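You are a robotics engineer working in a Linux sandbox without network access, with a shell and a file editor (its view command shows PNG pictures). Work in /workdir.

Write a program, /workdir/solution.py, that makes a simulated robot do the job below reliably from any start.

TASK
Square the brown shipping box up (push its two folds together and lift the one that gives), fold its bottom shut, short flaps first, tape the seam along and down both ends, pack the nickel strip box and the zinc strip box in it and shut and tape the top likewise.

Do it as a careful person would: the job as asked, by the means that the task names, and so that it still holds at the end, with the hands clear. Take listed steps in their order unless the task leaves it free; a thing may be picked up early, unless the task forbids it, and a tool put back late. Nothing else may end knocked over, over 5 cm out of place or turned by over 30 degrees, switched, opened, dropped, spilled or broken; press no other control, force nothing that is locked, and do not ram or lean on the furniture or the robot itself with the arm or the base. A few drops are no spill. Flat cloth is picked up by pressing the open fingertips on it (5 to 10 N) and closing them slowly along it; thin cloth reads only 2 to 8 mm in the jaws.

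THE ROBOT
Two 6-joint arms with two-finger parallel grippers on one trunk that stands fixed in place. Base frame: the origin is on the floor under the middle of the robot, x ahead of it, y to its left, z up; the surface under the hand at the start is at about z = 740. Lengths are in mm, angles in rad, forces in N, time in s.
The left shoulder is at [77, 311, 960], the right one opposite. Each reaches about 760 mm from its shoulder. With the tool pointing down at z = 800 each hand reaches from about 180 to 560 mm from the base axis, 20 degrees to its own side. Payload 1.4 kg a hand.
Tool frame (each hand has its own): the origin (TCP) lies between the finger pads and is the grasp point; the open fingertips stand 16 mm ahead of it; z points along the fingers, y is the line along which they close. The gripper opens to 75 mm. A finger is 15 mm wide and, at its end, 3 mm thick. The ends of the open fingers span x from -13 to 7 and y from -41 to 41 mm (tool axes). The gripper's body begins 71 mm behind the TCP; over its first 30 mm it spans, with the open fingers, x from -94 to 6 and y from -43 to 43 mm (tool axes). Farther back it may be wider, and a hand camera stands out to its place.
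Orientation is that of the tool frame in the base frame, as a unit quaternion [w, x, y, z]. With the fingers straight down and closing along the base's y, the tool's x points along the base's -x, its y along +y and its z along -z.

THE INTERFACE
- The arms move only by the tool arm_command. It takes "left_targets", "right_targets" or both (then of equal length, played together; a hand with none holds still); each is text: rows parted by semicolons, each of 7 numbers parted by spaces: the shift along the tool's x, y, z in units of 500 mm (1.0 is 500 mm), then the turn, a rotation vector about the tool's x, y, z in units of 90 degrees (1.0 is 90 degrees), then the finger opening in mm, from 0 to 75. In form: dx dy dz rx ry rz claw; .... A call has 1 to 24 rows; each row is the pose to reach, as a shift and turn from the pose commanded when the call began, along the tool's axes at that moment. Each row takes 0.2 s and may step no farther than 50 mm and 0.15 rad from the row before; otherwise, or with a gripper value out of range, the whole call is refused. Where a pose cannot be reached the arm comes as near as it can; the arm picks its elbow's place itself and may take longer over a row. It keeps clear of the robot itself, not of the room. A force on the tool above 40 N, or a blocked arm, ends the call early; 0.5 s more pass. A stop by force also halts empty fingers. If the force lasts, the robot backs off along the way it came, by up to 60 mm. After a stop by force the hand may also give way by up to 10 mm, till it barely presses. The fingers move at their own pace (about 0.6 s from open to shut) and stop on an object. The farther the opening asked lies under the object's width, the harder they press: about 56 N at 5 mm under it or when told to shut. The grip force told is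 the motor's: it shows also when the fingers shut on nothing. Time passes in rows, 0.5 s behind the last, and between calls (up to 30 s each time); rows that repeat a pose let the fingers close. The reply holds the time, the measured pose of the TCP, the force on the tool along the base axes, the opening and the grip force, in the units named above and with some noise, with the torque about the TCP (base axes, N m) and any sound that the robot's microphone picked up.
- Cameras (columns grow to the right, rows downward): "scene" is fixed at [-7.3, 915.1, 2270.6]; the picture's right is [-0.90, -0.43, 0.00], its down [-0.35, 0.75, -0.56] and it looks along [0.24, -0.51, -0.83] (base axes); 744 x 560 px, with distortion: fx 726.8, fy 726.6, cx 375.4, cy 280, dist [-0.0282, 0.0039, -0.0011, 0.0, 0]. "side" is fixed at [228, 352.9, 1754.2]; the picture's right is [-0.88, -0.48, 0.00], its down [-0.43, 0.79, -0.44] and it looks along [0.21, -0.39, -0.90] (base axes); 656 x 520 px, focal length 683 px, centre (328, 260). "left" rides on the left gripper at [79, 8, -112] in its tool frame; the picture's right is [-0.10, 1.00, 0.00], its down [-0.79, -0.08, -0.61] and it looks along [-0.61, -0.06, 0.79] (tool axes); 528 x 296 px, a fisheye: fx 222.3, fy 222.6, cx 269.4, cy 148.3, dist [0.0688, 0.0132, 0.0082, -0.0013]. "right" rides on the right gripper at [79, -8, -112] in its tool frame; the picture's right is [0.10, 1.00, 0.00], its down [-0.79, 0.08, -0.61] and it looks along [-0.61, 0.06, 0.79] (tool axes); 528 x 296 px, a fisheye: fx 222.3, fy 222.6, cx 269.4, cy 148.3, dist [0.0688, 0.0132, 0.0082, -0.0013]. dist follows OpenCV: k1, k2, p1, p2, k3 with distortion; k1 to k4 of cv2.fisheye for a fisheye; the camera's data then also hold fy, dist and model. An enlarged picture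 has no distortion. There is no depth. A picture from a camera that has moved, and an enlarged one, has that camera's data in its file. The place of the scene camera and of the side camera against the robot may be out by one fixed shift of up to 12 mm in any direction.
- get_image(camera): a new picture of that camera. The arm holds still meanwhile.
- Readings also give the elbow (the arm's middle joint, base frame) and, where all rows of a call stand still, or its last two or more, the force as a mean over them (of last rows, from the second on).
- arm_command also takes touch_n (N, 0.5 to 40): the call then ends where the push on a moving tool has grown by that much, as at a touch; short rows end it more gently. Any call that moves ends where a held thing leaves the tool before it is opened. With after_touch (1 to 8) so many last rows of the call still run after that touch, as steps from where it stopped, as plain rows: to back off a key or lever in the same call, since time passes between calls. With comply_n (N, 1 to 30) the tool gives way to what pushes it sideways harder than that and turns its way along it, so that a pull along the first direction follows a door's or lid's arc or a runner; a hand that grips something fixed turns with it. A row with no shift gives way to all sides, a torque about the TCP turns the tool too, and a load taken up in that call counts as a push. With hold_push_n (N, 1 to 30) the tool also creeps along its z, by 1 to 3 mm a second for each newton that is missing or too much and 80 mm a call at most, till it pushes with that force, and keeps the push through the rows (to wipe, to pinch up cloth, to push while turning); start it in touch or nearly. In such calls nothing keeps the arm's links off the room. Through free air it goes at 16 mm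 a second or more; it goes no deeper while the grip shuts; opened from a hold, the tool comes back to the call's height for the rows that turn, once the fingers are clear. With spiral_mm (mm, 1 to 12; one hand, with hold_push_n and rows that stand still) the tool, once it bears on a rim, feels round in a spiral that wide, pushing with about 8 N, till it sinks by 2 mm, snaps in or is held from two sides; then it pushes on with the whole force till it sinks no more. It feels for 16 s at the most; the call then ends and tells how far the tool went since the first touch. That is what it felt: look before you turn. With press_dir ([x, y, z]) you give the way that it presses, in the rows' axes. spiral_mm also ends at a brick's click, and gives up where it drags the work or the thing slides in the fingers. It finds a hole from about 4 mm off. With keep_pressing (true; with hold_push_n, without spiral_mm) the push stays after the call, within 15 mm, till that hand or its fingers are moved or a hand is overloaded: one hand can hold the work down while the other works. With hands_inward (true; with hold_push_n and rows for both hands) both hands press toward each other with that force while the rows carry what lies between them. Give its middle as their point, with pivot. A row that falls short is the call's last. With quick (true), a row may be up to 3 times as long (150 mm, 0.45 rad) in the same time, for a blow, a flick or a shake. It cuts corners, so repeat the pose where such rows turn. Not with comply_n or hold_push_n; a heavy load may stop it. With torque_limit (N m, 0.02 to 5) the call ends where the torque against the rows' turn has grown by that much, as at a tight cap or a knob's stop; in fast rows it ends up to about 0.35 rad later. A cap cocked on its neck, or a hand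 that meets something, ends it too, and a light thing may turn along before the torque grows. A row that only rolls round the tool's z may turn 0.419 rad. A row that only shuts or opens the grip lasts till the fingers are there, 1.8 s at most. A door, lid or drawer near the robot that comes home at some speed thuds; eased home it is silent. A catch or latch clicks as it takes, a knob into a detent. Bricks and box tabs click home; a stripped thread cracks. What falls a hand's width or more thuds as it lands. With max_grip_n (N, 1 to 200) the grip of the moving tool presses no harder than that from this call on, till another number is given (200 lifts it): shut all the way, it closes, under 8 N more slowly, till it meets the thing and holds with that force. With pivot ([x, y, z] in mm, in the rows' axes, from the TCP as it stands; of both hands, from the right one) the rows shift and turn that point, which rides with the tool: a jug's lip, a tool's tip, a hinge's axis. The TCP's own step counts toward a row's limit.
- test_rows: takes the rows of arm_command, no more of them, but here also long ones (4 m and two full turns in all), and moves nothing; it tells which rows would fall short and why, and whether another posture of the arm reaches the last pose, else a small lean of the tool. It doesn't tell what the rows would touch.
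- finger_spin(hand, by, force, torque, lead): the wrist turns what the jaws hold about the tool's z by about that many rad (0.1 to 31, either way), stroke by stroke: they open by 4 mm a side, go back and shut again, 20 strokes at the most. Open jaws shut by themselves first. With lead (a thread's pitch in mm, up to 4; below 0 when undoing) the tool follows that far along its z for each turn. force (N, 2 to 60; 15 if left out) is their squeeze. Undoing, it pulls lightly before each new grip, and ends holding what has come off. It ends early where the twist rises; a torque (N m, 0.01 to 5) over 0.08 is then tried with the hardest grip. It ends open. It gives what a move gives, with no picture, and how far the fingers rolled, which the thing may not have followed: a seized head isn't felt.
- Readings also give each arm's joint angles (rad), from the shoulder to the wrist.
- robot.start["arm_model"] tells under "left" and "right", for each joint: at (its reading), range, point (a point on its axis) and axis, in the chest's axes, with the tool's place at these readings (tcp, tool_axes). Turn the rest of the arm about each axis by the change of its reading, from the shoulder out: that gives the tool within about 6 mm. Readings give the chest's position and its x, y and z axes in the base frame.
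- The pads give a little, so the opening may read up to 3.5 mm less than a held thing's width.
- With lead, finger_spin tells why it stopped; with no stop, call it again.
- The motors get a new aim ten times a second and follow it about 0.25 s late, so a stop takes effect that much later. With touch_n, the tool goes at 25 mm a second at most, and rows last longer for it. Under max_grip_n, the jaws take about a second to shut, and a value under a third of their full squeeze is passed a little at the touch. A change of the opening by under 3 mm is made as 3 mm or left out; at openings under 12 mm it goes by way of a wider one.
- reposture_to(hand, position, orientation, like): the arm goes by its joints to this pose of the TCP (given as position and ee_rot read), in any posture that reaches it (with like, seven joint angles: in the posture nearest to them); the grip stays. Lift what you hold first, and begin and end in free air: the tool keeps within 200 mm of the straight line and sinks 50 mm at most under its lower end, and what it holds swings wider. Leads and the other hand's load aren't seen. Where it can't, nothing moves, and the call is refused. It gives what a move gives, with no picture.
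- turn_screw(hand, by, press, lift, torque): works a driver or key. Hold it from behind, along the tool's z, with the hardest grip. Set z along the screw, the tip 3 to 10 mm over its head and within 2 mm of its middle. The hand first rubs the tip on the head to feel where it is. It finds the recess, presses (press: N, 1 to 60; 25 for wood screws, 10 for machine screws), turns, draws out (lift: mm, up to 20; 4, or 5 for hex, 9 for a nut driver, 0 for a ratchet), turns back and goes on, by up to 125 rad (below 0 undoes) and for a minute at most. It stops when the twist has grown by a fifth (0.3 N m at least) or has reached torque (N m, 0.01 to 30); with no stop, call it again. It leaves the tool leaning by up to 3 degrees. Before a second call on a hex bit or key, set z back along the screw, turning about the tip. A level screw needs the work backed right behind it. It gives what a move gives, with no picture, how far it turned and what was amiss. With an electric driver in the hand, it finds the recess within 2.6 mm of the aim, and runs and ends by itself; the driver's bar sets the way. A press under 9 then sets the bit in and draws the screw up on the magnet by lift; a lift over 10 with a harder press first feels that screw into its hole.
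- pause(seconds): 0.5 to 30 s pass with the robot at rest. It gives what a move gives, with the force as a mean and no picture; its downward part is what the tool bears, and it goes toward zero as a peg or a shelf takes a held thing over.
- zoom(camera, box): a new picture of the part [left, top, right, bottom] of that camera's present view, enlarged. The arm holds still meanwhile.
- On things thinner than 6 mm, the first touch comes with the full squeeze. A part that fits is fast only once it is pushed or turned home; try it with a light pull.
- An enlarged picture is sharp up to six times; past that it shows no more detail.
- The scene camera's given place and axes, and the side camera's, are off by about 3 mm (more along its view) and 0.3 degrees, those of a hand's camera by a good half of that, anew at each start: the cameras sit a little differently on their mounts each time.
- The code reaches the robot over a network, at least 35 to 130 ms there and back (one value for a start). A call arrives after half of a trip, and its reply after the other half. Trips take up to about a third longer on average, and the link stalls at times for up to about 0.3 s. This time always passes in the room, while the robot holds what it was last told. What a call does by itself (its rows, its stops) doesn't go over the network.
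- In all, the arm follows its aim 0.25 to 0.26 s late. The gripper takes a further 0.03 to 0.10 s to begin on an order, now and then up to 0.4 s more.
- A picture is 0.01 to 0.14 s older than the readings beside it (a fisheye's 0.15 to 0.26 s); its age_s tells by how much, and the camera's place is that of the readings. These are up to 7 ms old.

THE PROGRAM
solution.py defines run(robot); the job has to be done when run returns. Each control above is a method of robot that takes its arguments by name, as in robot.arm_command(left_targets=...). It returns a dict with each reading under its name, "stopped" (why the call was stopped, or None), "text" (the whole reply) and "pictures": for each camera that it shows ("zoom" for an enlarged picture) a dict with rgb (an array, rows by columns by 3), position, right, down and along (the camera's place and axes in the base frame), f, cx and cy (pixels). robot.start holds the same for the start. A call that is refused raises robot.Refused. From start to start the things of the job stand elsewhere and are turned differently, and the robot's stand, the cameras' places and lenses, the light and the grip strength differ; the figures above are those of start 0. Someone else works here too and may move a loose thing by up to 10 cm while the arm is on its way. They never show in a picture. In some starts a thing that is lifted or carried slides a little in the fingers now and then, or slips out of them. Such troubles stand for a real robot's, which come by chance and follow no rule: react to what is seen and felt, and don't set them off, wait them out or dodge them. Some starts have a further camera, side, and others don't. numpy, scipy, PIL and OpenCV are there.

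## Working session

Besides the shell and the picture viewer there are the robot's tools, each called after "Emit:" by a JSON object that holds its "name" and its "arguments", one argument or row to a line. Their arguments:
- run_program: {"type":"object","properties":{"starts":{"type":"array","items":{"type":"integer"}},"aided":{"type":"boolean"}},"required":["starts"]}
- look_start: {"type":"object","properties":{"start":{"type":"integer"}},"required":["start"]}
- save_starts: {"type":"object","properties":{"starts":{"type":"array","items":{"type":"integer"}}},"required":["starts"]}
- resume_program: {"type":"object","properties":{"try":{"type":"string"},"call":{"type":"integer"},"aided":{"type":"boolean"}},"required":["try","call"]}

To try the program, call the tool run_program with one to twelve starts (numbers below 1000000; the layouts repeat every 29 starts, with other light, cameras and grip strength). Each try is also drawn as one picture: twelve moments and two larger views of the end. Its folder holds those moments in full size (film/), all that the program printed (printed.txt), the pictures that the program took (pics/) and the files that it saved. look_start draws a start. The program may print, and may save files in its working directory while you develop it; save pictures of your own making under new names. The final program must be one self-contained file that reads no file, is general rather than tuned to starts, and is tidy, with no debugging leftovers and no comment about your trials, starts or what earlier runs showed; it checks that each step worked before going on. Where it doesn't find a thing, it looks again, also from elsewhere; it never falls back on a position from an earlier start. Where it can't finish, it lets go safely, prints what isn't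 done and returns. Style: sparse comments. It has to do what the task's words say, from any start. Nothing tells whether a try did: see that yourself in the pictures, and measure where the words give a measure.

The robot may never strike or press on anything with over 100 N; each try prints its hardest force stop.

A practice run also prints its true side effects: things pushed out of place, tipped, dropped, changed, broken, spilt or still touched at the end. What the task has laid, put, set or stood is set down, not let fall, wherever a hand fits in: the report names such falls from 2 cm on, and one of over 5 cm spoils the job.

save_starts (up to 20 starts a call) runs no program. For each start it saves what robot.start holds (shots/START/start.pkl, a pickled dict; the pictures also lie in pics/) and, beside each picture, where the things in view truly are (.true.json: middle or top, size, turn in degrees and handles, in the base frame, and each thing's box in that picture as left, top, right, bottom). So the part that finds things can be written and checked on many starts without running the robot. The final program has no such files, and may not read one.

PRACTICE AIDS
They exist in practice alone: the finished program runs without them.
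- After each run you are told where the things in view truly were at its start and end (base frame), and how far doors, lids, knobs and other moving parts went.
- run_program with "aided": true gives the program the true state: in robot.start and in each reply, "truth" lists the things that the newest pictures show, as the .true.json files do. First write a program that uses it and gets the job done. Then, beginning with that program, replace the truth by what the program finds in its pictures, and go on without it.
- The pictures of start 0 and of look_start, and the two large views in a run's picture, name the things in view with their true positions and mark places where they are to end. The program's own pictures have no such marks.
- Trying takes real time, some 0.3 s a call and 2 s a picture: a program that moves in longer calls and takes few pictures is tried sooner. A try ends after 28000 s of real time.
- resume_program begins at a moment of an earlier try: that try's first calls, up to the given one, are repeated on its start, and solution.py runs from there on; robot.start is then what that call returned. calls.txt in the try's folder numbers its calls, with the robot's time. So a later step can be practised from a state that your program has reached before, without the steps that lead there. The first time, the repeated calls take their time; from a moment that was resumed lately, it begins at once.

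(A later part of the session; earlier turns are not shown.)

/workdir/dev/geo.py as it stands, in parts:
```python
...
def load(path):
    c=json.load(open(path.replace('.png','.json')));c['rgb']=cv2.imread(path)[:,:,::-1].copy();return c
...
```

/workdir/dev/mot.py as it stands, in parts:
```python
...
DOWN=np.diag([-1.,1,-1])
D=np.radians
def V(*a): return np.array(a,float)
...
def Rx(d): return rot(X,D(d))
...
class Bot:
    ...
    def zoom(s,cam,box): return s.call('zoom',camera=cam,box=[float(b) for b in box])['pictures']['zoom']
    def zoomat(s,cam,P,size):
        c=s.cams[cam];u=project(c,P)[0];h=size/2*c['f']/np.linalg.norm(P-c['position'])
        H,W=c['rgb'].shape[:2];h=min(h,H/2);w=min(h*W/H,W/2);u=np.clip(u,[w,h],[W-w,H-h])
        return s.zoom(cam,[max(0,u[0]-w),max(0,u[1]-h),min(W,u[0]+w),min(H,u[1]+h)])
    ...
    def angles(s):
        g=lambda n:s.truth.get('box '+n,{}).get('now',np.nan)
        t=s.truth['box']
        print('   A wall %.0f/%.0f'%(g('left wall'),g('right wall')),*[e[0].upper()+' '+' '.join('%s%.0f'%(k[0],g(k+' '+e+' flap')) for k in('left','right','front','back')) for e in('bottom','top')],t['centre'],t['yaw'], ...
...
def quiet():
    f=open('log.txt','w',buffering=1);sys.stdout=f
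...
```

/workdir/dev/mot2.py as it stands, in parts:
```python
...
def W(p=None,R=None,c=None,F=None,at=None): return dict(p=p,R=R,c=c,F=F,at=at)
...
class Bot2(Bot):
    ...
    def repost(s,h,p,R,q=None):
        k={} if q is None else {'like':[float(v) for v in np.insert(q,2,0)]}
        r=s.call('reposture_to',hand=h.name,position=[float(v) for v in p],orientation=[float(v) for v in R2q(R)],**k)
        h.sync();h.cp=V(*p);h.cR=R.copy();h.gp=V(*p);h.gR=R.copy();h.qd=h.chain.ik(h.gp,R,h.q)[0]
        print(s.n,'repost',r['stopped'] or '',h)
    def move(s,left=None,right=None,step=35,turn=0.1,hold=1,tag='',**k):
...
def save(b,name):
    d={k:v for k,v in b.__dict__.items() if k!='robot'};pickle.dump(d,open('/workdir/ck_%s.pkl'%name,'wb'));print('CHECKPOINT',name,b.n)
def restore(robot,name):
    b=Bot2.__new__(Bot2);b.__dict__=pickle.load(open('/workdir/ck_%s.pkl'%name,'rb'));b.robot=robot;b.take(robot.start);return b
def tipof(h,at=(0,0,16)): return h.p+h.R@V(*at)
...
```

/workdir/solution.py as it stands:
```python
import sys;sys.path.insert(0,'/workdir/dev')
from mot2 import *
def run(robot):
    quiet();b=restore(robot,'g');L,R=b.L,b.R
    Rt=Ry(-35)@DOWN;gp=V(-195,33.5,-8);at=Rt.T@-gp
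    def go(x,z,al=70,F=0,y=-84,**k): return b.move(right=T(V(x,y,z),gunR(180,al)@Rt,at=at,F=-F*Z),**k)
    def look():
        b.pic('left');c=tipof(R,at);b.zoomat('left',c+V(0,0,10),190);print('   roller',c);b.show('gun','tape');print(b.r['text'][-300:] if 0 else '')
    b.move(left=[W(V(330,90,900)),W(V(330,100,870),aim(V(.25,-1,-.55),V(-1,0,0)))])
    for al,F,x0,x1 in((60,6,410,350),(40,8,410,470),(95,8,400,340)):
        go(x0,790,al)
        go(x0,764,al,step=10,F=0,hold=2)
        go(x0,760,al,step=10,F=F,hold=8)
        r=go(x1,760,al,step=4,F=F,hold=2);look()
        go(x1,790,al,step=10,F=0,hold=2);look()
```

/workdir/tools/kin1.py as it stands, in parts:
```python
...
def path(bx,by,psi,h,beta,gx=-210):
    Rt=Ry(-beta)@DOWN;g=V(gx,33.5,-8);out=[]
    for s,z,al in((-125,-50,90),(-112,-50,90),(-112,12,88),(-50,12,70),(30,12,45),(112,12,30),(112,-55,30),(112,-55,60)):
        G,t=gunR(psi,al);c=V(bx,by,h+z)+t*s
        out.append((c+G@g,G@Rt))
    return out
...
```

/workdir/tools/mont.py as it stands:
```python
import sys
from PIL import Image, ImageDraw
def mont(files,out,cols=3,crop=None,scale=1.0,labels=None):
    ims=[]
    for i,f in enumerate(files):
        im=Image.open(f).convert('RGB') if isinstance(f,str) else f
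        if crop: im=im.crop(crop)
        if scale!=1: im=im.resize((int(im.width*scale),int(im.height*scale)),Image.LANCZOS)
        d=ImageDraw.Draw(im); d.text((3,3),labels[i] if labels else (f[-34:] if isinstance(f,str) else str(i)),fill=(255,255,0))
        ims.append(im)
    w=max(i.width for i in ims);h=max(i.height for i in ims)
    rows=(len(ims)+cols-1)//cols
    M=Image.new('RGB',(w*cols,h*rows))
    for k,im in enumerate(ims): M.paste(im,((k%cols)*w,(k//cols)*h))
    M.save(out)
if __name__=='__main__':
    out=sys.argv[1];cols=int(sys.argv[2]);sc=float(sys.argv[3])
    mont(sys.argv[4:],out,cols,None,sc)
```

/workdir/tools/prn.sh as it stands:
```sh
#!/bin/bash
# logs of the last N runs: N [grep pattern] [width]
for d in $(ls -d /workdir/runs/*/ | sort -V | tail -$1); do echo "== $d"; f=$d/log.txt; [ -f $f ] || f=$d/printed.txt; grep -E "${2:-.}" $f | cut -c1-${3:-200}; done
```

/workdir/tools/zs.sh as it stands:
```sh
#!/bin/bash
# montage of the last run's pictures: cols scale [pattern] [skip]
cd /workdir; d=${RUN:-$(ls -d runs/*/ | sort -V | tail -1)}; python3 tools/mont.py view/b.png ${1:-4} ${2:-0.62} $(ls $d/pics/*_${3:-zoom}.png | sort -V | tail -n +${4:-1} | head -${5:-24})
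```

```bash
cd /workdir; tools/prn.sh 1 . 160; tools/zs.sh 3 0.7
```

```text
== /workdir/runs/021_start22/
9  l p(325,100,867) e(-5,0,-3) eR(0,2,-0) f(0,-0,2) gap75 q(10,15,143,-14,36,37)  
10  r p(338,-76,972) e(-3,0,-3) eR(-0,1,1) f(4,0,-4) gap22 q(14,-4,143,-2,43,107)  
11  r p(341,-75,952) e(-1,1,3) eR(0,-0,0) f(0,-1,-1) gap22 q(14,-0,145,-9,43,107)  
12  r p(343,-74,950) e(1,1,4) eR(0,-1,0) f(-1,-1,7) gap22 q(14,1,146,-12,43,108)  
13  r p(284,-76,950) e(2,0,4) eR(-0,-2,-0) f(4,-1,1) gap22 q(18,-14,159,-14,47,111)  
   roller [359.72 -83.99 766.95]
   T red tape gun {'centre': [329.0, -88.0, 910.0], 'yaw': -1.0, 'tilt': 90, 'foot_top_z': [746.0, 1075.0], 'handles': [[268.0, -87.0, 983.0]]}
16  r p(286,-76,977) e(4,-0,2) eR(-0,-1,-1) f(1,0,-7) gap22 q(18,-19,155,-3,47,112)  
   roller [358.23 -85.78 793.43]
   T red tape gun {'centre': [328.0, -89.0, 935.0], 'yaw': -2.0, 'tilt': 90, 'foot_top_z': [771.0, 1100.0], 'handles': [[269.0, -87.0, 1010.0]]}
19  r p(282,-77,937) e(-1,-1,-4) eR(-0,1,-0) f(1,-1,-1) gap22 q(19,-9,168,-40,51,106)  
20  r p(283,-76,918) e(1,0,3) eR(0,-2,0) f(1,-1,1) gap22 q(19,3,170,-56,51,105)  
21  r p(282,-75,914) e(0,1,3) eR(0,-2,0) f(0,-1,8) gap22 q(20,6,171,-60,51,105)  
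22  r p(340,-73,916) e(-2,3,5) eR(1,-1,1) f(-4,1,6) gap22 q(15,13,157,-50,46,103)  
   roller [470.3  -75.6  766.52]
   T red tape gun {'centre': [395.0, -81.0, 893.0], 'yaw': 2.0, 'tilt': 91, 'foot_top_z': [744.0, 1042.0], 'handles': [[313.0, -84.0, 942.0]]}
25  r p(339,-75,943) e(-3,1,2) eR(0,-1,1) f(-1,1,-8) gap22 q(15,4,156,-40,46,102)  
   roller [471.12 -79.1  795.22]
   T red tape gun {'centre': [392.0, -83.0, 917.0], 'yaw': 1.0, 'tilt': 91, 'foot_top_z': [768.0, 1067.0], 'handles': [[311.0, -85.0, 967.0]]}
28  r p(451,-76,982) e(0,0,1) eR(-0,-1,-0) f(-6,2,-4) gap22 q(9,29,92,50,35,106)  
29  r p(450,-76,958) e(-1,0,3) eR(0,-0,0) f(1,0,-2) gap22 q(9,31,95,45,35,106)  
30  r p(449,-76,950) e(-2,-1,-1) eR(0,-0,0) f(1,-0,6) gap22 q(9,32,96,45,35,105)  
31  r p(391,-76,950) e(1,-0,-1) eR(1,-0,-0) f(5,-1,3) gap22 q(10,20,114,36,35,108)  
   roller [340.73 -81.77 758.85]
   T red tape gun {'centre': [404.0, -87.0, 895.0], 'yaw': 174.0, 'tilt': 91, 'foot_top_z': [734.0, 1056.0], 'handles': [[401.0, -88.0, 990.0]]}
34  r p(394,-77,977) e(4,-1,-5) eR(-1,0,-0) f(0,-0,-6) gap22 q(10,18,110,43,36,109)  
   roller [342.82 -87.3  785.82]
   T red tape gun {'centre': [406.0, -91.0, 919.0], 'yaw': -173.0, 'tilt': 89, 'foot_top_z': [757.0, 1080.0], 'handles': [[403.0, -88.0, 1014.0]]}
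```

View /workdir/view/b.png

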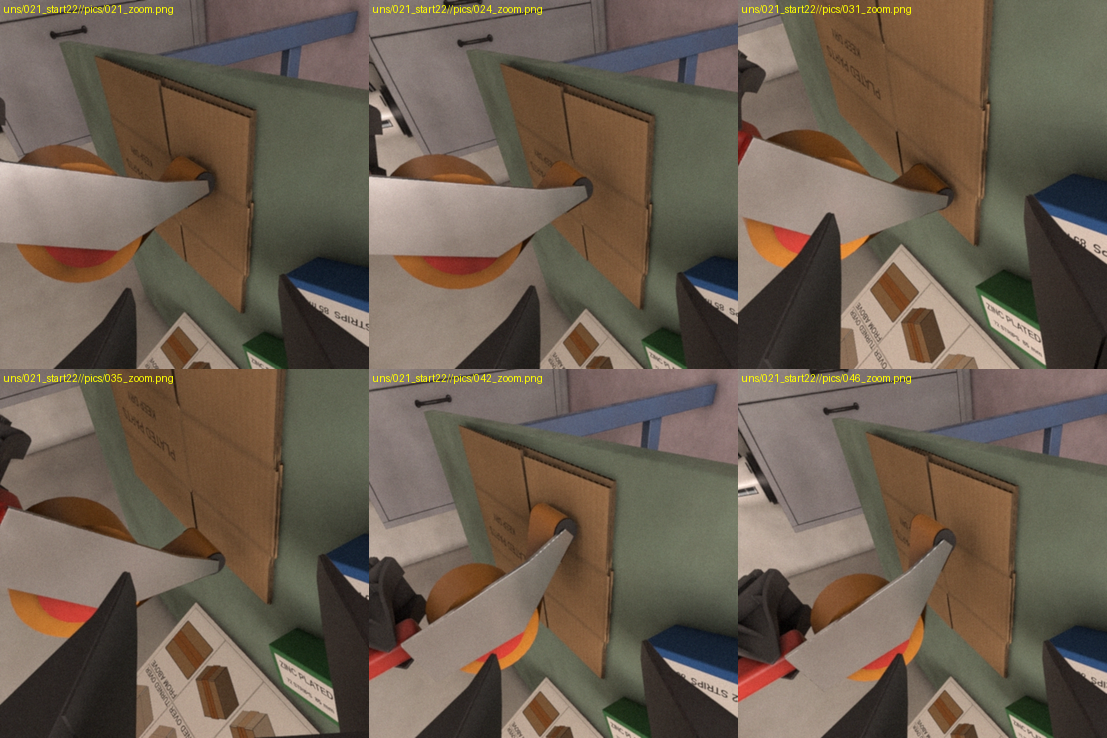

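```bash
cd /workdir; cat runs/016_start26/solution.py; cut -c1-190 runs/016_start26/log.txt | tail -42; cat runs/014_start12/solution.py | head -50
```

```text
import sys;sys.path.insert(0,'/workdir/dev')
from mot2 import *
tipz=tipof
def run(robot):
    quiet();b=Bot2(robot);L,R=b.L,b.R;b.verbose=False
    b.repost(R,V(300,-380,950),DOWN)
    Rg=Rz(-65)@DOWN
    b.repost(L,V(361,136,900),Rg)
    b.move(left=W((361,136,760),Rg,75),step=20)
    b.move(left=W(c=0),hold=3)
    b.move(left=[W((361,136,800)),W((330,260,800),DOWN),W((330,260,760))],step=20)
    b.move(left=W(c=75),hold=3)
    b.move(left=W((330,260,880)))
    b.move(right=[T((350,-200,800),DOWN,75),T((350,-200,750),DOWN,75,-6*Z)],step=20,hold=2)
    b.move(right=[T((350,-140,750),DOWN),T((350,-140,750),DOWN,F=0*Z),T((350,-140,800),DOWN),T((330,-300,900),DOWN)],step=15)
    b.pic('side');b.angles()
    save(b,'a')
    def look():
        b.zoomat('side',V(350,-70,780),400);return b.truth['box left wall']['now']
    for tl,tr,dz in [(-45,40,d) for d in (0,2,4,6,8)]+[(-36,40,d) for d in (2,4,6)]+[(-55,40,d) for d in (2,4,6)]:
        RL=Rx(tl)@DOWN;RR=Rx(tr)@DOWN
        c=b.truth['box']['centre'];x=c[0];y=c[1]
        b.move(left=T((x+5,y+104,790),RL,0,0*Z),right=T((x,y-258,790),RR,0,0*Z))
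        b.move(left=T((x+5,y+104,742),RL,0,-2*Z),right=T((x,y-258,742),RR,0,-2*Z),step=15,hold=2)
        zt=tipz(R)[2];zc=zt+dz;yy=y-256
        b.move(right=T((x,yy,zc+3),RR,0,0*Z))
        zg=zc+3
        for k in range(4):
            zg+=zc-tipz(R)[2];yy+=1.5;b.move(right=T((x,yy,zg),RR))
        z1=tipz(R)[2]-zt
        b.move(right=T((x,y-232,zg),RR),step=4)
        b.move(right=W(F=(0,8,0)),left=W(F=(0,-6,-2)))
        z2=tipz(R)[2]-zt;d=tipz(L)[1]-tipz(R)[1]
        b.move(right=T((x,y-232,zg+22),RR),step=5)
        for f in (12,16,20,24,28):
            r=b.move(left=W(F=(0,-f,-2)),right=W(F=(0,f,-f*.1)),hold=1)
            a=look()
            if r['stopped'] or a>5: break
        print('RES',tl,tr,dz,'table %.1f z %.1f %.1f dist %.1f'%(zt,z1,z2,d),'f',f,ii(R.f),'angle',a,'tilt',b.truth['box']['tilt'],r['stopped'])
        b.move(left=W(F=(0,-6,-2)),right=W(F=(0,8,0)))
        b.move(right=T((x,y-232,zg),RR),step=8)
        b.move(left=T((x+5,y+115,750),RL,0,0*Z),right=T((x,y-256,750),RR,0,0*Z))
        b.move(left=T((x+5,y+115,800),RL),right=T((x,y-256,800),RR))
        a=look();print('   after',a)
        if a>2.05:
            b.move(right=[T((x,y-120,830),RR),T((x,y-120,752),RR,F=-8*Z)],hold=4);a0=look()
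            b.move(right=T((x,y-120,830),RR,F=0*Z));print('   flattened',a0,look())
            b.move(right=T((x,y-256,830),RR))
1 repost  r p(299,-377,949) e(-1,3,-1) eR(0,2,-2) f(4,-0,1) gap75 q(-16,7,105,70,90,-13)
2 repost  l p(351,140,903) e(-10,4,3) eR(1,1,0) f(-5,2,-0) gap75 q(33,24,93,64,90,-32)
   A wall 2/2 B l0 r0 f0 b0 T l0 r-0 f0 b0 [355.0, -53.0, 742.0] -86.0 0
CHECKPOINT a 11
RES -45 40 0 table 738.3 z 0.5 -1.5 dist 334.1 f 28 (1,-28,-1) angle 2.0 tilt 4 None
   after 2.0
RES -45 40 2 table 737.6 z 1.9 1.6 dist 335.3 f 24 (1,-24,0) angle 12.9 tilt 0 None
   after 2.0
RES -45 40 4 table 738.9 z 4.4 4.6 dist 335.1 f 12 (1,-13,-2) angle 11.5 tilt 0 None
   after 2.0
RES -45 40 6 table 737.5 z 6.4 5.4 dist 333.3 f 28 (2,-0,-1) angle 2.0 tilt 0 None
   after 2.0
RES -45 40 8 table 737.4 z 6.9 21.3 dist 300.6 f 28 (0,-1,-1) angle 2.0 tilt 0 None
   after 2.0
RES -36 40 2 table 736.4 z 2.7 4.5 dist 333.2 f 12 (2,-10,-2) angle 7.1 tilt 2 None
   after 2.0
RES -36 40 4 table 737.4 z 4.4 6.9 dist 332.8 f 28 (-0,-26,-1) angle 2.0 tilt 4 None
   after 2.0
RES -36 40 6 table 736.9 z 6.8 8.4 dist 331.4 f 28 (-2,-26,-0) angle 2.0 tilt 4 None
   after 2.0
RES -55 40 2 table 737.0 z 1.3 10.8 dist 309.2 f 28 (-0,-4,-1) angle 2.0 tilt 12 None
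   after 2.0
RES -55 40 4 table 738.6 z 4.8 16.4 dist 303.9 f 28 (0,0,-2) angle 2.0 tilt 0 None
   after 2.0
RES -55 40 6 table 736.3 z 6.8 11.2 dist 314.1 f 28 (0,-1,-3) angle 2.0 tilt 12 None
   after 2.0
import sys;sys.path.insert(0,'/workdir/dev')
from mot2 import *
def run(robot):
    quiet();b=Bot2(robot);L,R=b.L,b.R
    tl,tr,op=[(-45,25,75),(-30,25,75),(-55,25,75),(-45,10,75),(-45,35,0),(-30,35,0)][ticket()%6]
    print('VARIANT',tl,tr,op)
    b.repost(R,V(300,-380,950),DOWN)
    Rg=Rz(35)@DOWN
    b.repost(L,V(416,156,900),Rg)
    b.move(left=W((416,156,760),Rg,75),step=20)
    b.move(left=W(c=0),hold=3)
    b.move(left=[W((416,156,800)),W((500,290,800),DOWN),W((500,290,760))],step=20)
    b.move(left=W(c=75),hold=3)
    b.move(left=W((480,280,880)))
    b.pic('side')
    RL=Rx(tl)@DOWN;RR=Rx(tr)@DOWN;at=(0,-op/2,16)
    c=b.truth['box']['centre'];x=c[0];y=c[1]
    b.move(left=T((x,y+112,800),RL,0,0*Z),right=T((x,y-255,800),RR,op,0*Z,at))
    b.move(left=T((x,y+112,742),RL,0,-3*Z),right=T((x,y-255,742),RR,op,-3*Z,at),step=20,hold=2)
    zt=(R.p+R.R@V(*at))[2];print('table',zt,(L.p+L.R[:,2]*16)[2])
    b.move(right=[T((x,y-255,zt+3),RR,op,0*Z,at),T((x,y-228,zt+3),RR,op,0*Z,at)],step=5)
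    b.move(right=W(F=(0,8,0)),left=W(F=(0,-6,-3)))
    b.zoomat('side',V(350,-70,780),400);b.angles()
    b.move(right=T((x,y-228,zt+28),RR,op,None,at),step=5)
    b.zoomat('side',V(350,-70,780),400);b.angles()
    for f in (12,16,20,23,26,29,32):
        r=b.move(left=W(F=(0,-f,-3)),right=W(F=(0,f,-f*.05)),hold=1)
        b.zoomat('side',V(350,-70,780),400);b.angles()
        if r['stopped'] or b.truth['box left wall']['now']>5: break
```

```bash
cd /workdir; python3 - <<'E'
import sys;sys.path.insert(0,'dev')
from geo import *
import glob
for f in sorted(glob.glob('runs/00[3-9]*/pics/*zoom.png'))[:40]: print(f,end=' ')
E
python3 - <<'E'
import json
print()
for s in range(29):
    T={t['name']:t for f in ('scene','side') for t in (json.load(open(f'/workdir/shots/{s}/pics/000_{f}.true.json'))['things'] if __import__('os').path.exists(f'/workdir/shots/{s}/pics/000_{f}.true.json') else [])}
    g=lambda n:'(%d,%d)%d'%(T[n]['centre'][0],T[n]['centre'][1],T[n]['yaw']) if n in T else '-'
    import os
    print(s,'box',g('brown shipping box'),'ni',g('nickel strip box'),'zn',g('zinc strip box'),'gun',g('red tape gun'),'side' if os.path.exists(f'/workdir/shots/{s}/pics/000_side.png') else '')
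E
```

```text
runs/003_start6/pics/001_zoom.png runs/003_start6/pics/002_zoom.png runs/003_start6/pics/003_zoom.png runs/003_start6/pics/004_zoom.png runs/003_start6/pics/005_zoom.png runs/003_start6/pics/006_zoom.png runs/003_start6/pics/007_zoom.png runs/003_start6/pics/008_zoom.png runs/003_start6/pics/009_zoom.png runs/003_start6/pics/010_zoom.png runs/003_start6/pics/011_zoom.png runs/004_start12/pics/004_zoom.png runs/005_start4/pics/005_zoom.png runs/005_start4/pics/009_zoom.png runs/005_start4/pics/012_zoom.png runs/005_start4/pics/016_zoom.png runs/005_start4/pics/019_zoom.png runs/007_start26/pics/008_zoom.png runs/007_start26/pics/010_zoom.png runs/007_start26/pics/013_zoom.png runs/007_start26/pics/015_zoom.png runs/007_start26/pics/017_zoom.png runs/007_start26/pics/020_zoom.png runs/007_start26/pics/024_zoom.png runs/008_start21/pics/005_zoom.png runs/008_start21/pics/007_zoom.png runs/008_start21/pics/011_zoom.png runs/008_start21/pics/013_zoom.png runs/008_start21/pics/019_zoom.png runs/008_start21/pics/021_zoom.png runs/009_start12/pics/015_zoom.png runs/009_start12/pics/018_zoom.png runs/009_start12/pics/020_zoom.png runs/009_start12/pics/022_zoom.png runs/009_start12/pics/025_zoom.png runs/009_start12/pics/027_zoom.png runs/009_start12/pics/029_zoom.png runs/009_start12/pics/033_zoom.png 
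0 box (479,-93)-98 ni (347,118)106 zn (541,119)28 gun - side
1 box (293,-8)-67 ni (236,174)-59 zn (372,180)-52 gun (375,-344)6 side
2 box (377,-64)-62 ni (370,113)147 zn (560,111)104 gun (519,-381)0 side
3 box (379,-132)-3 ni (305,58)-115 zn (501,96)38 gun (496,-489)-3 side
4 box (284,-54)-93 ni (266,150)-128 zn (485,115)0 gun (322,-404)9 side
5 box (412,-162)-74 ni (318,72)49 zn (506,42)75 gun - side
6 box (519,-44)-117 ni (376,110)-90 zn (595,261)125 gun (484,-377)-5 side
7 box (410,-128)-73 ni (425,120)-4 zn (568,70)-123 gun (561,-448)2 side
8 box (300,-5)-90 ni (273,173)99 zn (386,233)-80 gun - side
9 box (442,-98)-95 ni (337,114)86 zn (448,142)105 gun (468,-417)7 side
10 box (452,-91)-106 ni (375,137)-178 zn (552,120)119 gun (439,-438)5 side
11 box (359,-221)-94 ni (367,61)-10 zn (499,-3)87 gun (463,-534)8 side
12 box (350,-5)-90 ni (296,288)-137 zn (416,156)-145 gun (389,-388)5 side
13 box (400,-55)-90 ni (559,193)-63 zn (347,111)79 gun (439,-438)5 side
14 box (404,-153)-81 ni (315,91)-105 zn (475,106)25 gun (492,-480)-4 side
15 box (403,-123)-104 ni (325,116)-85 zn (441,130)43 gun - side
16 box (446,-260)-75 ni (320,-17)-84 zn (466,39)180 gun (502,-562)-2 side
17 box (360,-87)-57 ni (386,150)-178 zn (522,220)-171 gun - side
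18 box (363,-41)-74 ni (290,216)47 zn (484,154)33 gun (402,-439)8 side
19 box (372,-94)-93 ni (236,193)-93 zn (343,91)113 gun (419,-429)10 side
20 box (415,-125)-97 ni (385,60)132 zn (522,92)55 gun (447,-494)-4 side
21 box (369,16)-93 ni (352,198)-94 zn (549,197)-50 gun (473,-406)3 side
22 box (404,-117)-92 ni (383,121)-70 zn (523,72)117 gun (557,-452)-7 side
23 box (277,-104)-80 ni (292,145)-126 zn (420,80)-166 gun - side
24 box (450,-155)-90 ni (372,90)-105 zn (591,84)-124 gun - side
25 box (431,-79)-81 ni (421,101)-37 zn (554,59)-63 gun - side
26 box (350,-105)-90 ni (361,136)115 zn (473,180)133 gun (389,-488)5 side
27 box (354,-149)-67 ni (527,87)-67 zn (340,127)61 gun (476,-471)2 side
28 box (373,-148)-31 ni (282,12)85 zn (525,29)-172 gun (451,-449)9 side
```

```bash
cd /workdir; python3 tools/mont.py view/b.png 4 0.5 runs/003_start6/pics/0{01,02,03,04,05,07,08,09}_zoom.png
```

```text
(no output)
```

View /workdir/view/b.png

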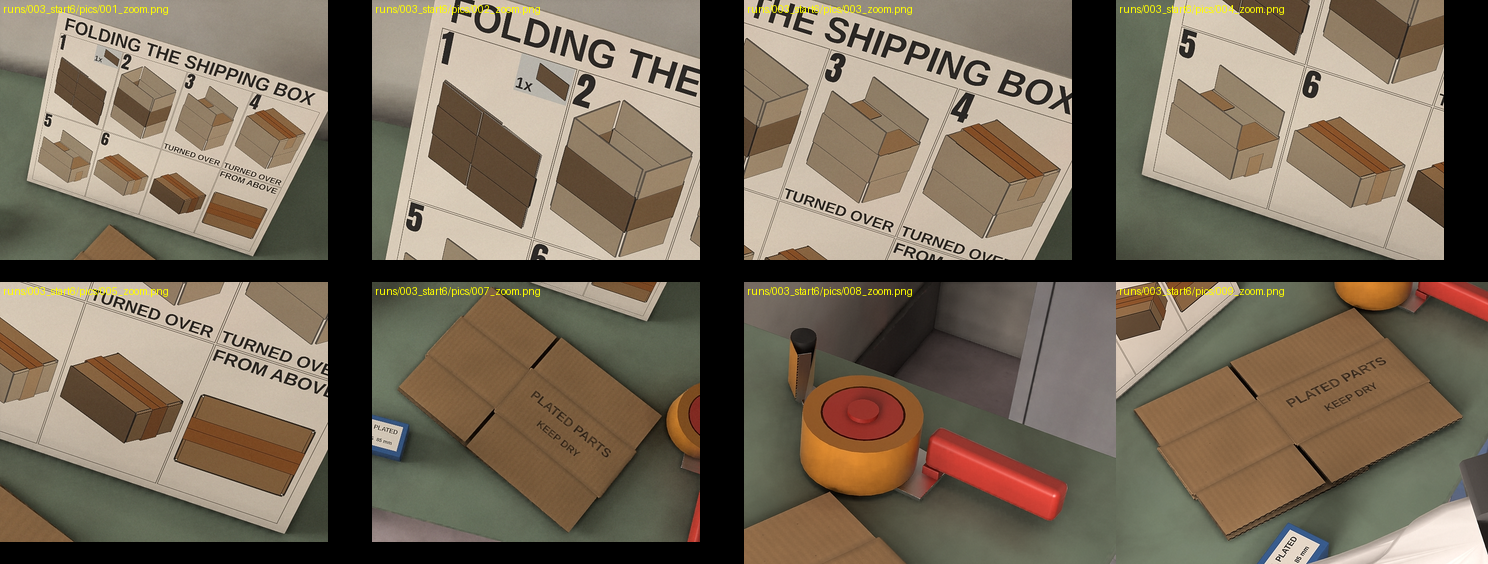

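```bash
cd /workdir; cat runs/015_start12/solution.py; cut -c1-170 runs/015_start12/log.txt | grep -E "A wall|^[0-9]+ " | tail -32 | cut -c1-150
```

```text
import sys;sys.path.insert(0,'/workdir/dev')
from mot2 import *
def tipz(h): return h.p+16*h.R[:,2]
def run(robot):
    quiet();b=Bot2(robot);L,R=b.L,b.R;b.verbose=False
    b.repost(R,V(300,-380,950),DOWN)
    Rg=Rz(35)@DOWN
    b.repost(L,V(416,156,900),Rg)
    b.move(left=W((416,156,760),Rg,75),step=20)
    b.move(left=W(c=0),hold=3)
    b.move(left=[W((416,156,800)),W((500,290,800),DOWN),W((500,290,760))],step=20)
    b.move(left=W(c=75),hold=3)
    b.move(left=W((480,280,880)))
    b.pic('side')
    def look():
        b.zoomat('side',V(350,-70,780),400);return b.truth['box left wall']['now']
    for tl,tr,dz in [(-45,40,d) for d in (0,2,4,6,8)]+[(-36,40,d) for d in (2,4,6)]+[(-55,40,d) for d in (2,4,6)]:
        RL=Rx(tl)@DOWN;RR=Rx(tr)@DOWN
        c=b.truth['box']['centre'];x=c[0];y=c[1]
        b.move(left=T((x+5,y+106,790),RL,0,0*Z),right=T((x,y-256,790),RR,0,0*Z))
        b.move(left=T((x+5,y+106,742),RL,0,-2*Z),right=T((x,y-256,742),RR,0,-2*Z),step=15,hold=2)
        zt=tipz(R)[2];zc=zt+dz;yy=y-250
        b.move(right=T((x,yy,zc+3),RR,0,0*Z))
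        zg=zc+3
        for k in range(4):
            zg+=zc-tipz(R)[2];yy+=1.5;b.move(right=T((x,yy,zg),RR))
        z1=tipz(R)[2]-zt
        b.move(right=T((x,y-232,zg),RR),step=4)
        b.move(right=W(F=(0,8,0)),left=W(F=(0,-6,-2)))
        z2=tipz(R)[2]-zt;d=tipz(L)[1]-tipz(R)[1]
        b.move(right=T((x,y-232,zg+22),RR),step=5)
        for f in (12,16,20,24,28):
            r=b.move(left=W(F=(0,-f,-2)),right=W(F=(0,f,-f*.1)),hold=1)
            a=look()
            if r['stopped'] or a>5: break
        print('RES',tl,tr,dz,'table %.1f z %.1f %.1f dist %.1f'%(zt,z1,z2,d),'f',f,ii(R.f),'angle',a,'tilt',b.truth['box']['tilt'],r['stopped'])
        b.move(left=W(F=(0,-6,-2)),right=W(F=(0,8,0)))
        b.move(right=T((x,y-232,zg),RR),step=8)
        b.move(left=T((x+5,y+115,750),RL,0,0*Z),right=T((x,y-256,750),RR,0,0*Z))
        b.move(left=T((x+5,y+115,800),RL),right=T((x,y-256,800),RR))
        a=look();print('   after',a)
        if a>2.05:
            b.move(right=[T((x,y-120,800),RR),T((x,y-120,752),RR,F=-8*Z)],hold=4);a0=look()
            b.move(right=T((x,y-120,800),RR,F=0*Z));print('   flattened',a0,look())
1 repost  r p(299,-379,949) e(-1,1,-1) eR(-0,2,-2) f(4,-1,2) gap75 q(-16,7,105,70,91,-13)
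2 repost  l p(400,163,898) e(-16,7,-2) eR(1,3,-4) f(-3,2,-1) gap75 q(17,32,83,69,90,48)
```

```bash
cd /workdir; cat > dev/steps.py <<'E'
from mot2 import *
def pop(b,x,y,look):
    L,R=b.L,b.R;RL=Rx(-45)@DOWN;RR=Rx(40)@DOWN
    for dz in (3.3,4.3,2.3):
        b.move(left=T((x+5,y+106,790),RL,0,0*Z),right=T((x,y-258,790),RR,0,0*Z))
        b.move(left=T((x+5,y+106,742),RL,0,-2*Z),right=T((x,y-258,742),RR,0,-2*Z),step=15,hold=2)
        zt=tipof(R)[2];zc=zt+dz;yy=y-256
        b.move(right=T((x,yy,zc+3),RR,0,0*Z));zg=zc+3
        for k in range(4):
            zg+=zc-tipof(R)[2];yy+=1.5;b.move(right=T((x,yy,zg),RR))
        b.move(right=T((x,y-232,zg),RR),step=4)
        b.move(right=W(F=(0,8,0)),left=W(F=(0,-6,-2)))
        b.move(right=T((x,y-232,zg+22),RR),step=5)
        for f in (12,16,20,24):
            r=b.move(left=W(F=(0,-f,-2)),right=W(F=(0,f,-f*.1)),hold=1)
            a=look()
            if r['stopped'] or a>5: break
        print('pop',dz,f,a)
        if a>5: return True
        b.move(left=W(F=(0,-6,-2)),right=W(F=(0,8,0)))
        b.move(right=T((x,y-232,zg),RR),step=8)
        b.move(left=T((x+5,y+115,750),RL,0,0*Z),right=T((x,y-256,750),RR,0,0*Z))
def arcpt(x,yf,th):
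    t=D(th);d=V(0,-np.cos(t),np.sin(t));n=V(0,-np.sin(t),-np.cos(t))
    s=min(18,(th-12)*.5)
    u=d if th>69 else V(0,-np.cos(D(69)),np.sin(D(69)))
    return V(x,yf,743)+140*d-s*u+3*n
E
cat > solution.py <<'E'
import sys;sys.path.insert(0,'/workdir/dev')
from steps import *
def run(robot):
    quiet();b=restore(robot,'a');L,R=b.L,b.R
    def look():
        b.zoomat('side',V(350,-70,780),450);return b.truth['box left wall']['now']
    c=b.truth['box']['centre'];x,y=c[0],c[1]
    pop(b,x,y,look);b.verbose=True
    yf=tipof(L)[1]-202;print(tipof(L),tipof(R));b.angles()
    RR=Rx(40)@DOWN;RL=Rx(-45)@DOWN
    b.move(left=W(F=(0,-3,-2)),right=T(arcpt(x,yf,20),RR,F=(0,2,0)),step=8);look();b.angles()
    b.move(right=[T(arcpt(x,yf,t),RR,F=0*Z) for t in range(25,91,5)]);look();b.angles()
    b.move(left=[T((x,y+130,760),RL,F=0*Z),T((x,y+260,850),RL)]);look();b.angles()
    save(b,'b')
    for m in (120,135,150):
        b.move(right=[T(arcpt(x,yf,t),RR) for t in range(95,m+1,5)]);look();b.angles()
        b.move(right=[T(arcpt(x,yf,t),RR) for t in range(m,59,-5)]);look();b.angles()
        b.move(right=[T(arcpt(x,yf,t),RR) for t in range(60,91,5)])
E
```

```text
(no output)
```

Emit:
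{"name": "resume_program", "arguments": {
  "try": "016_start26",
  "call": 11,
  "aided": true
}}

```text
start 26: the program ran to its end; ended at 128 s after 78 calls; force stops 1, the hardest at 40 N; side effects: ct nickel on the floor; picture: runs/022_start26/film.png
truly, at the start (base frame, mm): brown shipping box middle [350.0, -105.0, 742.0], turned -90.0 degrees; nickel strip box middle [361.0, 136.0, 758.0], turned 115.0 degrees; brown shipping box inside top [310.0, -105.0, 813.0], turned -90.0 degrees; zinc strip box middle [473.0, 180.0, 758.0], turned 133.0 degrees; brown shipping box left bottom flap middle [273.0, -75.0, 748.0], turned to 0.0 degrees (shut 90.0, open 0.0); brown shipping box front bottom flap middle [269.0, -105.0, 742.0], turned to 0.0 degrees (shut 90.0, open 0.0); brown shipping box left wall middle [350.0, -75.0, 748.0], turned to 2.0 degrees (shut 90.0, open 0.0); brown shipping box back bottom flap middle [269.0, -245.0, 751.0], turned to 0.0 degrees (shut 90.0, open 0.0); brown shipping box back wall middle [350.0, -245.0, 751.0], turned to 178.0 degrees (shut 90.0, open 0.0); brown shipping box left top flap middle [427.0, -75.0, 748.0], turned to 0.0 degrees (shut 90.0, open 0.0); brown shipping box front top flap middle [431.0, -105.0, 742.0], turned to 0.0 degrees (shut 90.0, open 0.0); brown shipping box right bottom flap middle [273.0, -275.0, 744.0], turned to -0.0 degrees (shut 90.0, open 0.0); brown shipping box right wall middle [350.0, -275.0, 744.0], turned to 2.0 degrees (shut 90.0, open 0.0); brown shipping box back top flap middle [431.0, -245.0, 751.0], turned to 0.0 degrees (shut 90.0, open 0.0); brown shipping box right top flap middle [428.0, -275.0, 744.0], turned to -0.0 degrees (shut 90.0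, open 0.0); red tape gun middle [389.0, -488.0, 769.0], turned 5.0 degrees
truly, at the end (base frame, mm): brown shipping box middle [360.0, -67.0, 742.0], turned -91.0 degrees; nickel strip box middle [336.0, 156.0, 18.0], turned -175.0 degrees; brown shipping box inside top [321.0, -66.0, 813.0], turned -91.0 degrees; zinc strip box middle [473.0, 180.0, 758.0], turned 133.0 degrees; brown shipping box back wall middle [359.0, -206.0, 751.0], turned to 178.0 degrees (shut 90.0, open 0.0); brown shipping box right wall middle [358.0, -237.0, 744.0], turned to 2.0 degrees (shut 90.0, open 0.0); brown shipping box back bottom flap middle [277.0, -205.0, 751.0], turned to 0.0 degrees (shut 90.0, open 0.0); brown shipping box back top flap middle [440.0, -207.0, 751.0], turned to 0.0 degrees (shut 90.0, open 0.0); brown shipping box right bottom flap middle [281.0, -236.0, 744.0], turned to 0.0 degrees (shut 90.0, open 0.0); brown shipping box right top flap middle [436.0, -237.0, 744.0], turned to 0.1 degrees (shut 90.0, open 0.0); brown shipping box left wall middle [361.0, -36.0, 748.0], turned to 2.0 degrees (shut 90.0, open 0.0); brown shipping box front bottom flap middle [279.0, -66.0, 742.0], turned to 0.1 degrees (shut 90.0, open 0.0); brown shipping box front top flap middle [442.0, -67.0, 742.0], turned to 0.1 degrees (shut 90.0, open 0.0); brown shipping box left bottom flap middle [283.0, -35.0, 748.0], turned to 0.0 degrees (shut 90.0, open 0.0); brown shipping box left top flap middle [438.0, -37.0, 748.0], turned to 0.0 degrees (shut 90.0, open 0.0); red tape gun middle [389.0, -488.0, 769.0], turned 5.0 degrees
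truly, parts that move: brown shipping box left bottom flap turns from 90 (shut) to 0 (open) degrees: 0 at the start, 0 to 0 on the way, 0 at the end; brown shipping box front bottom flap turns from 90 (shut) to 0 (open) degrees: 0 at the start, 0 to 0.1 on the way, 0.1 at the end; brown shipping box left wall turns from 90 (shut) to 0 (open) degrees: 2 at the start, 2 to 2 on the way, 2 at the end; brown shipping box back bottom flap turns from 90 (shut) to 0 (open) degrees: 0 at the start, 0 to 0 on the way, 0 at the end; brown shipping box back wall turns from 90 (shut) to 0 (open) degrees: 178 at the start, 178 to 178 on the way, 178 at the end; brown shipping box left top flap turns from 90 (shut) to 0 (open) degrees: 0 at the start, 0 to 0 on the way, 0 at the end; brown shipping box front top flap turns from 90 (shut) to 0 (open) degrees: 0 at the start, 0 to 0.1 on the way, 0.1 at the end; brown shipping box right bottom flap turns from 90 (shut) to 0 (open) degrees: -0 at the start, -0 to -0 on the way, 0 at the end
```

```bash
cd /workdir; tools/prn.sh 1 . 160; tools/zs.sh 4 0.55
```

```text
== /workdir/runs/022_start26/
pop 3.3 24 2.0
pop 4.3 24 2.0
pop 2.3 12 2.0
[357.27  62.05 749.12] [ 357.46 -312.93  749.67]
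   A wall 2/2 B l0 r0 f0 b0 T l0 r0 f0 b0 [360.0, -67.0, 742.0] -91.0 0
69  l p(357,73,760) e(-3,-0,-1) eR(-0,0,-0) f(2,-2,-2) gap0 q(18,42,118,3,47,24) r p(352,-276,793) e(-4,5,-4) eR(1,1,-0) f(3,-2,-2) gap0 q(-14,39,110,45,51,-18)
   A wall 2/2 B l0 r0 f0 b0 T l0 r0 f0 b0 [360.0, -67.0, 742.0] -91.0 0
71  r p(351,-153,872) e(-4,0,-6) eR(-0,0,0) f(4,-0,-1) gap0 q(7,22,114,40,51,9)  
   A wall 2/2 B l0 r0 f0 b0 T l0 r0 f0 b0 [360.0, -67.0, 742.0] -91.0 0
73  l p(355,222,859) e(-0,4,-2) eR(2,-0,1) f(-0,-0,-3) gap0 q(-6,26,112,46,47,-7)  
   A wall 2/2 B l0 r0 f0 b0 T l0 r0 f0 b0 [360.0, -67.0, 742.0] -91.0 0
CHECKPOINT b 74
75  r p(353,-93,856) e(-2,-2,-7) eR(-1,-0,0) f(-0,-0,2) gap0 q(17,24,114,29,53,21)  
   A wall 2/2 B l0 r0 f0 b0 T l0 r0 f0 b0 [360.0, -67.0, 742.0] -91.0 0
77  r p(356,-218,855) e(1,-1,-3) eR(-1,-0,-0) f(-4,2,-0) gap0 q(-4,25,112,45,51,-5)  
   A wall 2/2 B l0 r0 f0 b0 T l0 r0 f0 b0 [360.0, -67.0, 742.0] -91.0 0
79  r p(352,-153,871) e(-3,0,-6) eR(-1,1,0) f(5,0,-0) gap0 q(7,22,113,40,51,9)  
80  r p(352,-68,839) e(-3,-1,-5) eR(-1,-0,0) f(0,0,2) gap0 q(21,27,115,22,54,26)  
   A wall 2/2 B l0 r0 f0 b0 T l0 r0 f0 b0 [360.0, -67.0, 742.0] -91.0 0
82  r p(355,-218,855) e(0,-2,-3) eR(-1,-0,-0) f(-5,2,0) gap0 q(-4,25,112,45,51,-5)  
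   A wall 2/2 B l0 r0 f0 b0 T l0 r0 f0 b0 [360.0, -67.0, 742.0] -91.0 0
84  r p(353,-154,871) e(-2,-1,-6) eR(-1,0,0) f(6,-1,-0) gap0 q(7,22,113,40,51,8)  
85  r p(353,-50,812) e(-2,-4,-7) eR(-1,0,0) f(1,-1,3) gap0 q(23,32,114,16,55,29)  
   A wall 2/2 B l0 r0 f0 b0 T l0 r0 f0 b0 [360.0, -67.0, 742.0] -91.0 0
87  r p(355,-219,856) e(-0,-3,-2) eR(-1,-0,-0) f(-4,2,0) gap0 q(-4,25,112,45,51,-5)  
   A wall 2/2 B l0 r0 f0 b0 T l0 r0 f0 b0 [360.0, -67.0, 742.0] -91.0 0
89  r p(353,-154,870) e(-2,-1,-7) eR(-1,1,0) f(5,-1,-1) gap0 q(7,22,113,40,51,8)  
```

View /workdir/view/b.png

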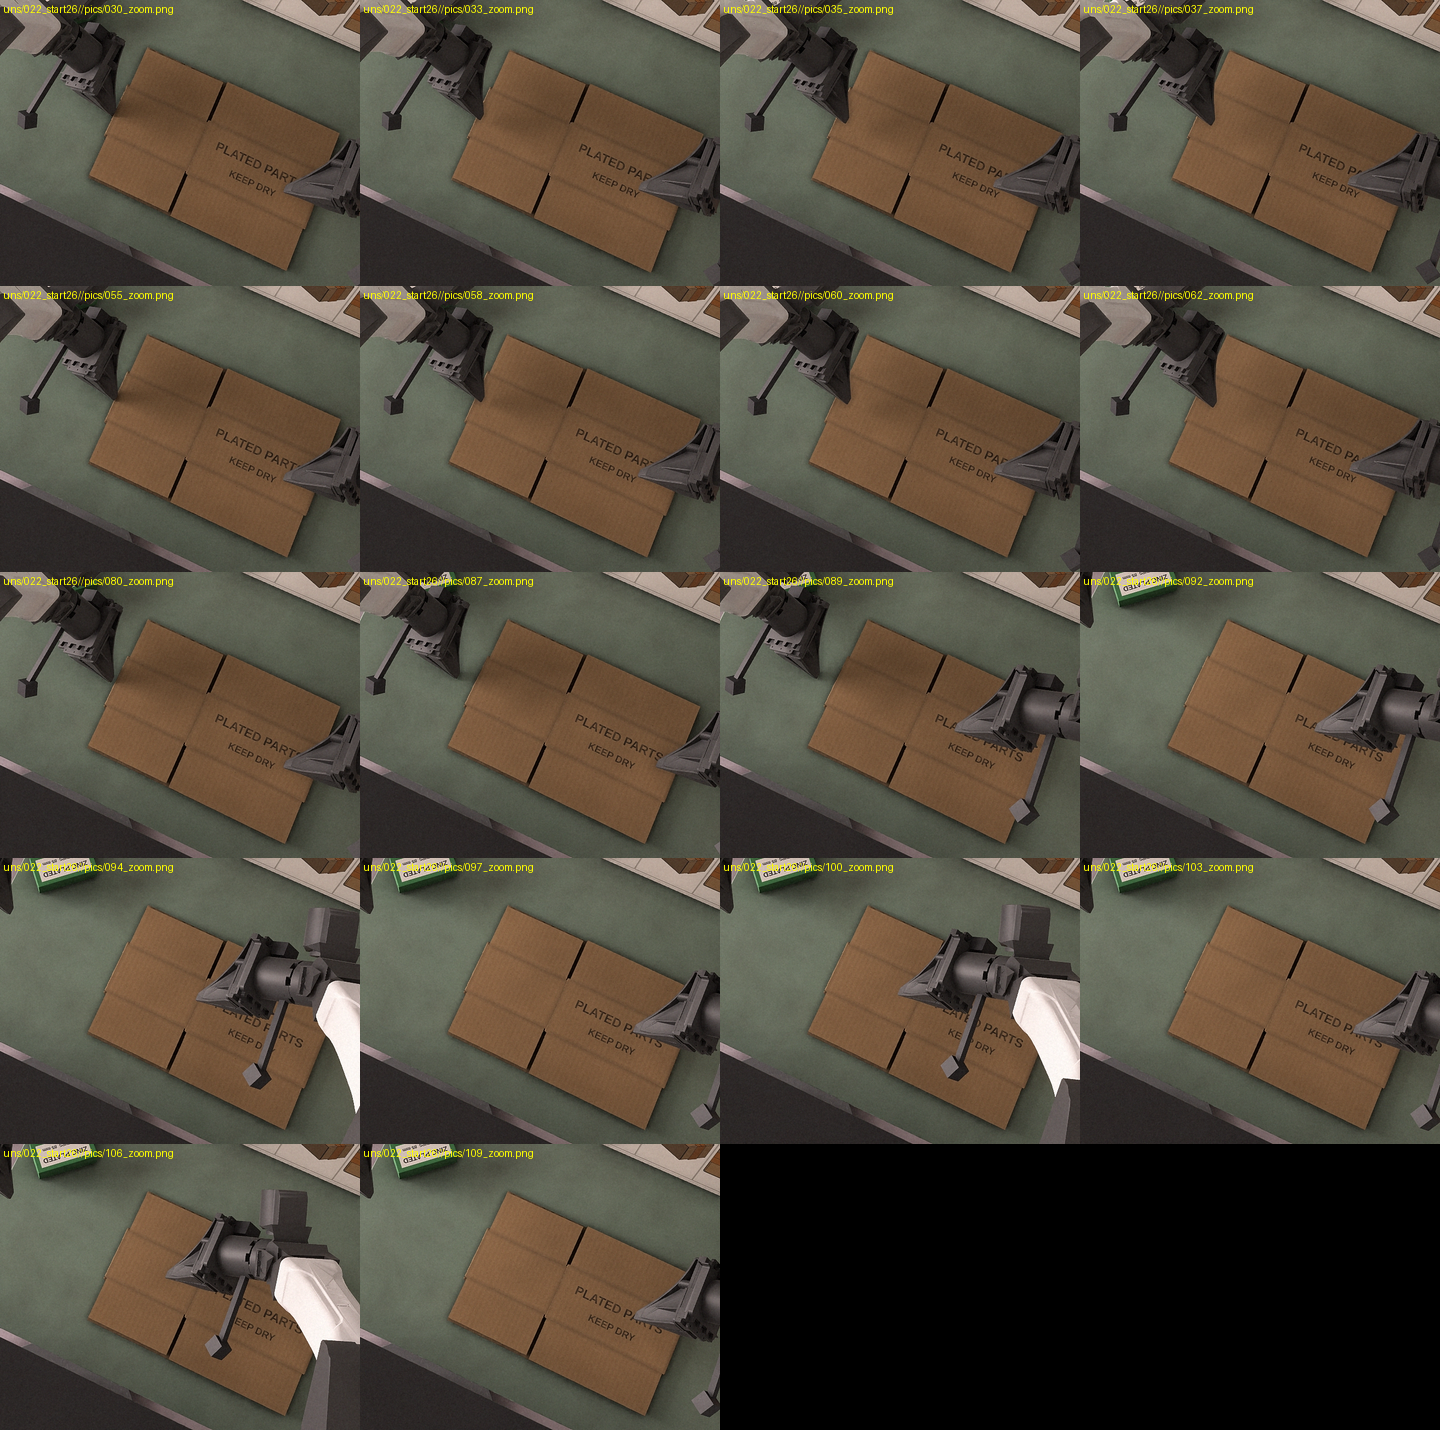

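```bash
cd /workdir; cat >> dev/steps.py <<'E'
CAMPOS={'left':V(79,8,-112),'right':V(79,-8,-112)}
E
cat > solution.py <<'E'
import sys;sys.path.insert(0,'/workdir/dev')
from steps import *
def run(robot):
    quiet();b=Bot2(robot);L,R=b.L,b.R
    for h,cam,P,yaw in((R,V(315,-425,795),V(405,-395,748),-12),(L,V(315,-35,795),V(405,-55,748),5)):
        Rt=Rz(yaw)@Ry(-42)@DOWN
        p=cam-Rt@CAMPOS[h.name]
        b.repost(h,p+100*Z,Rt);b.move(**{h.name:W(p,Rt,75)},step=20,hold=2)
        c=b.pic(h.name);print(c['position'])
        b.zoomat(h.name,P,60);b.zoomat(h.name,P+V(-70,0,0),40)
        b.move(**{h.name:W(p+150*Z)})
E
```

```text
(no output)
```

Emit:
{"name": "run_program", "arguments": {
  "starts": [24],
  "aided": true
}}

```text
start 24: the program ran to its end; ended at 12 s after 12 calls; force stops 0; side effects: none; picture: runs/023_start24/film.png
truly, at the start (base frame, mm): brown shipping box middle [450.0, -155.0, 742.0], turned -90.0 degrees; nickel strip box middle [372.0, 90.0, 758.0], turned -105.0 degrees; brown shipping box inside top [410.0, -155.0, 813.0], turned -90.0 degrees; zinc strip box middle [591.0, 84.0, 758.0], turned -124.0 degrees; brown shipping box left bottom flap middle [373.0, -125.0, 748.0], turned to 0.0 degrees (shut 90.0, open 0.0); brown shipping box front bottom flap middle [369.0, -155.0, 742.0], turned to 0.0 degrees (shut 90.0, open 0.0); brown shipping box back bottom flap middle [369.0, -295.0, 751.0], turned to 0.0 degrees (shut 90.0, open 0.0); brown shipping box left wall middle [450.0, -125.0, 748.0], turned to 2.0 degrees (shut 90.0, open 0.0); brown shipping box right bottom flap middle [373.0, -325.0, 744.0], turned to -0.0 degrees (shut 90.0, open 0.0); brown shipping box back wall middle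 [450.0, -295.0, 751.0], turned to 178.0 degrees (shut 90.0, open 0.0); brown shipping box right wall middle [450.0, -325.0, 744.0], turned to 2.0 degrees (shut 90.0, open 0.0); brown shipping box left top flap middle [527.0, -125.0, 748.0], turned to 0.0 degrees (shut 90.0, open 0.0); brown shipping box front top flap middle [531.0, -155.0, 742.0], turned to 0.0 degrees (shut 90.0, open 0.0); brown shipping box back top flap middle [531.0, -295.0, 751.0], turned to 0.0 degrees (shut 90.0, open 0.0); brown shipping box right top flap middle [527.0, -325.0, 744.0], turned to -0.0 degrees (shut 90.0, open 0.0)
truly, at the end (base frame, mm): brown shipping box middle [453.0, -159.0, 742.0], turned -91.0 degrees; nickel strip box middle [372.0, 90.0, 758.0], turned -105.0 degrees; brown shipping box inside top [413.0, -158.0, 813.0], turned -91.0 degrees; zinc strip box middle [591.0, 84.0, 758.0], turned -124.0 degrees; red tape gun middle [489.0, -538.0, 769.0], turned 5.0 degrees; brown shipping box left wall middle [454.0, -128.0, 748.0], turned to 2.0 degrees (shut 90.0, open 0.0); brown shipping box right wall middle [449.0, -329.0, 744.0], turned to 2.0 degrees (shut 90.0, open 0.0); brown shipping box left bottom flap middle [376.0, -127.0, 748.0], turned to 0.0 degrees (shut 90.0, open 0.0); brown shipping box left top flap middle [531.0, -130.0, 748.0], turned to 0.0 degrees (shut 90.0, open 0.0); brown shipping box back wall middle [450.0, -298.0, 751.0], turned to 178.0 degrees (shut 90.0, open 0.0); brown shipping box right bottom flap middle [372.0, -327.0, 744.0], turned to -0.0 degrees (shut 90.0, open 0.0); brown shipping box front bottom flap middle [372.0, -157.0, 742.0], turned to 0.1 degrees (shut 90.0, open 0.0); brown shipping box front top flap middle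 [534.0, -160.0, 742.0], turned to 0.1 degrees (shut 90.0, open 0.0); brown shipping box back top flap middle [531.0, -300.0, 751.0], turned to 0.0 degrees (shut 90.0, open 0.0); brown shipping box back bottom flap middle [369.0, -297.0, 751.0], turned to 0.0 degrees (shut 90.0, open 0.0); box leaflet middle [814.0, -185.0, 873.0], turned -90.0 degrees
truly, parts that move: brown shipping box left bottom flap turns from 90 (shut) to 0 (open) degrees: 0 at the start, 0 to 0 on the way, 0 at the end; brown shipping box front bottom flap turns from 90 (shut) to 0 (open) degrees: 0 at the start, 0 to 0.1 on the way, 0.1 at the end; brown shipping box back bottom flap turns from 90 (shut) to 0 (open) degrees: 0 at the start, 0 to 0 on the way, 0 at the end; brown shipping box left wall turns from 90 (shut) to 0 (open) degrees: 2 at the start, 2 to 2 on the way, 2 at the end; brown shipping box right bottom flap turns from 90 (shut) to 0 (open) degrees: -0 at the start, -0 to -0 on the way, -0 at the end; brown shipping box back wall turns from 90 (shut) to 0 (open) degrees: 178 at the start, 178 to 178 on the way, 178 at the end; brown shipping box right wall turns from 90 (shut) to 0 (open) degrees: 2 at the start, 2 to 2 on the way, 2 at the end; brown shipping box left top flap turns from 90 (shut) to 0 (open) degrees: 0 at the start, 0 to 0 on the way, 0 at the end
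```

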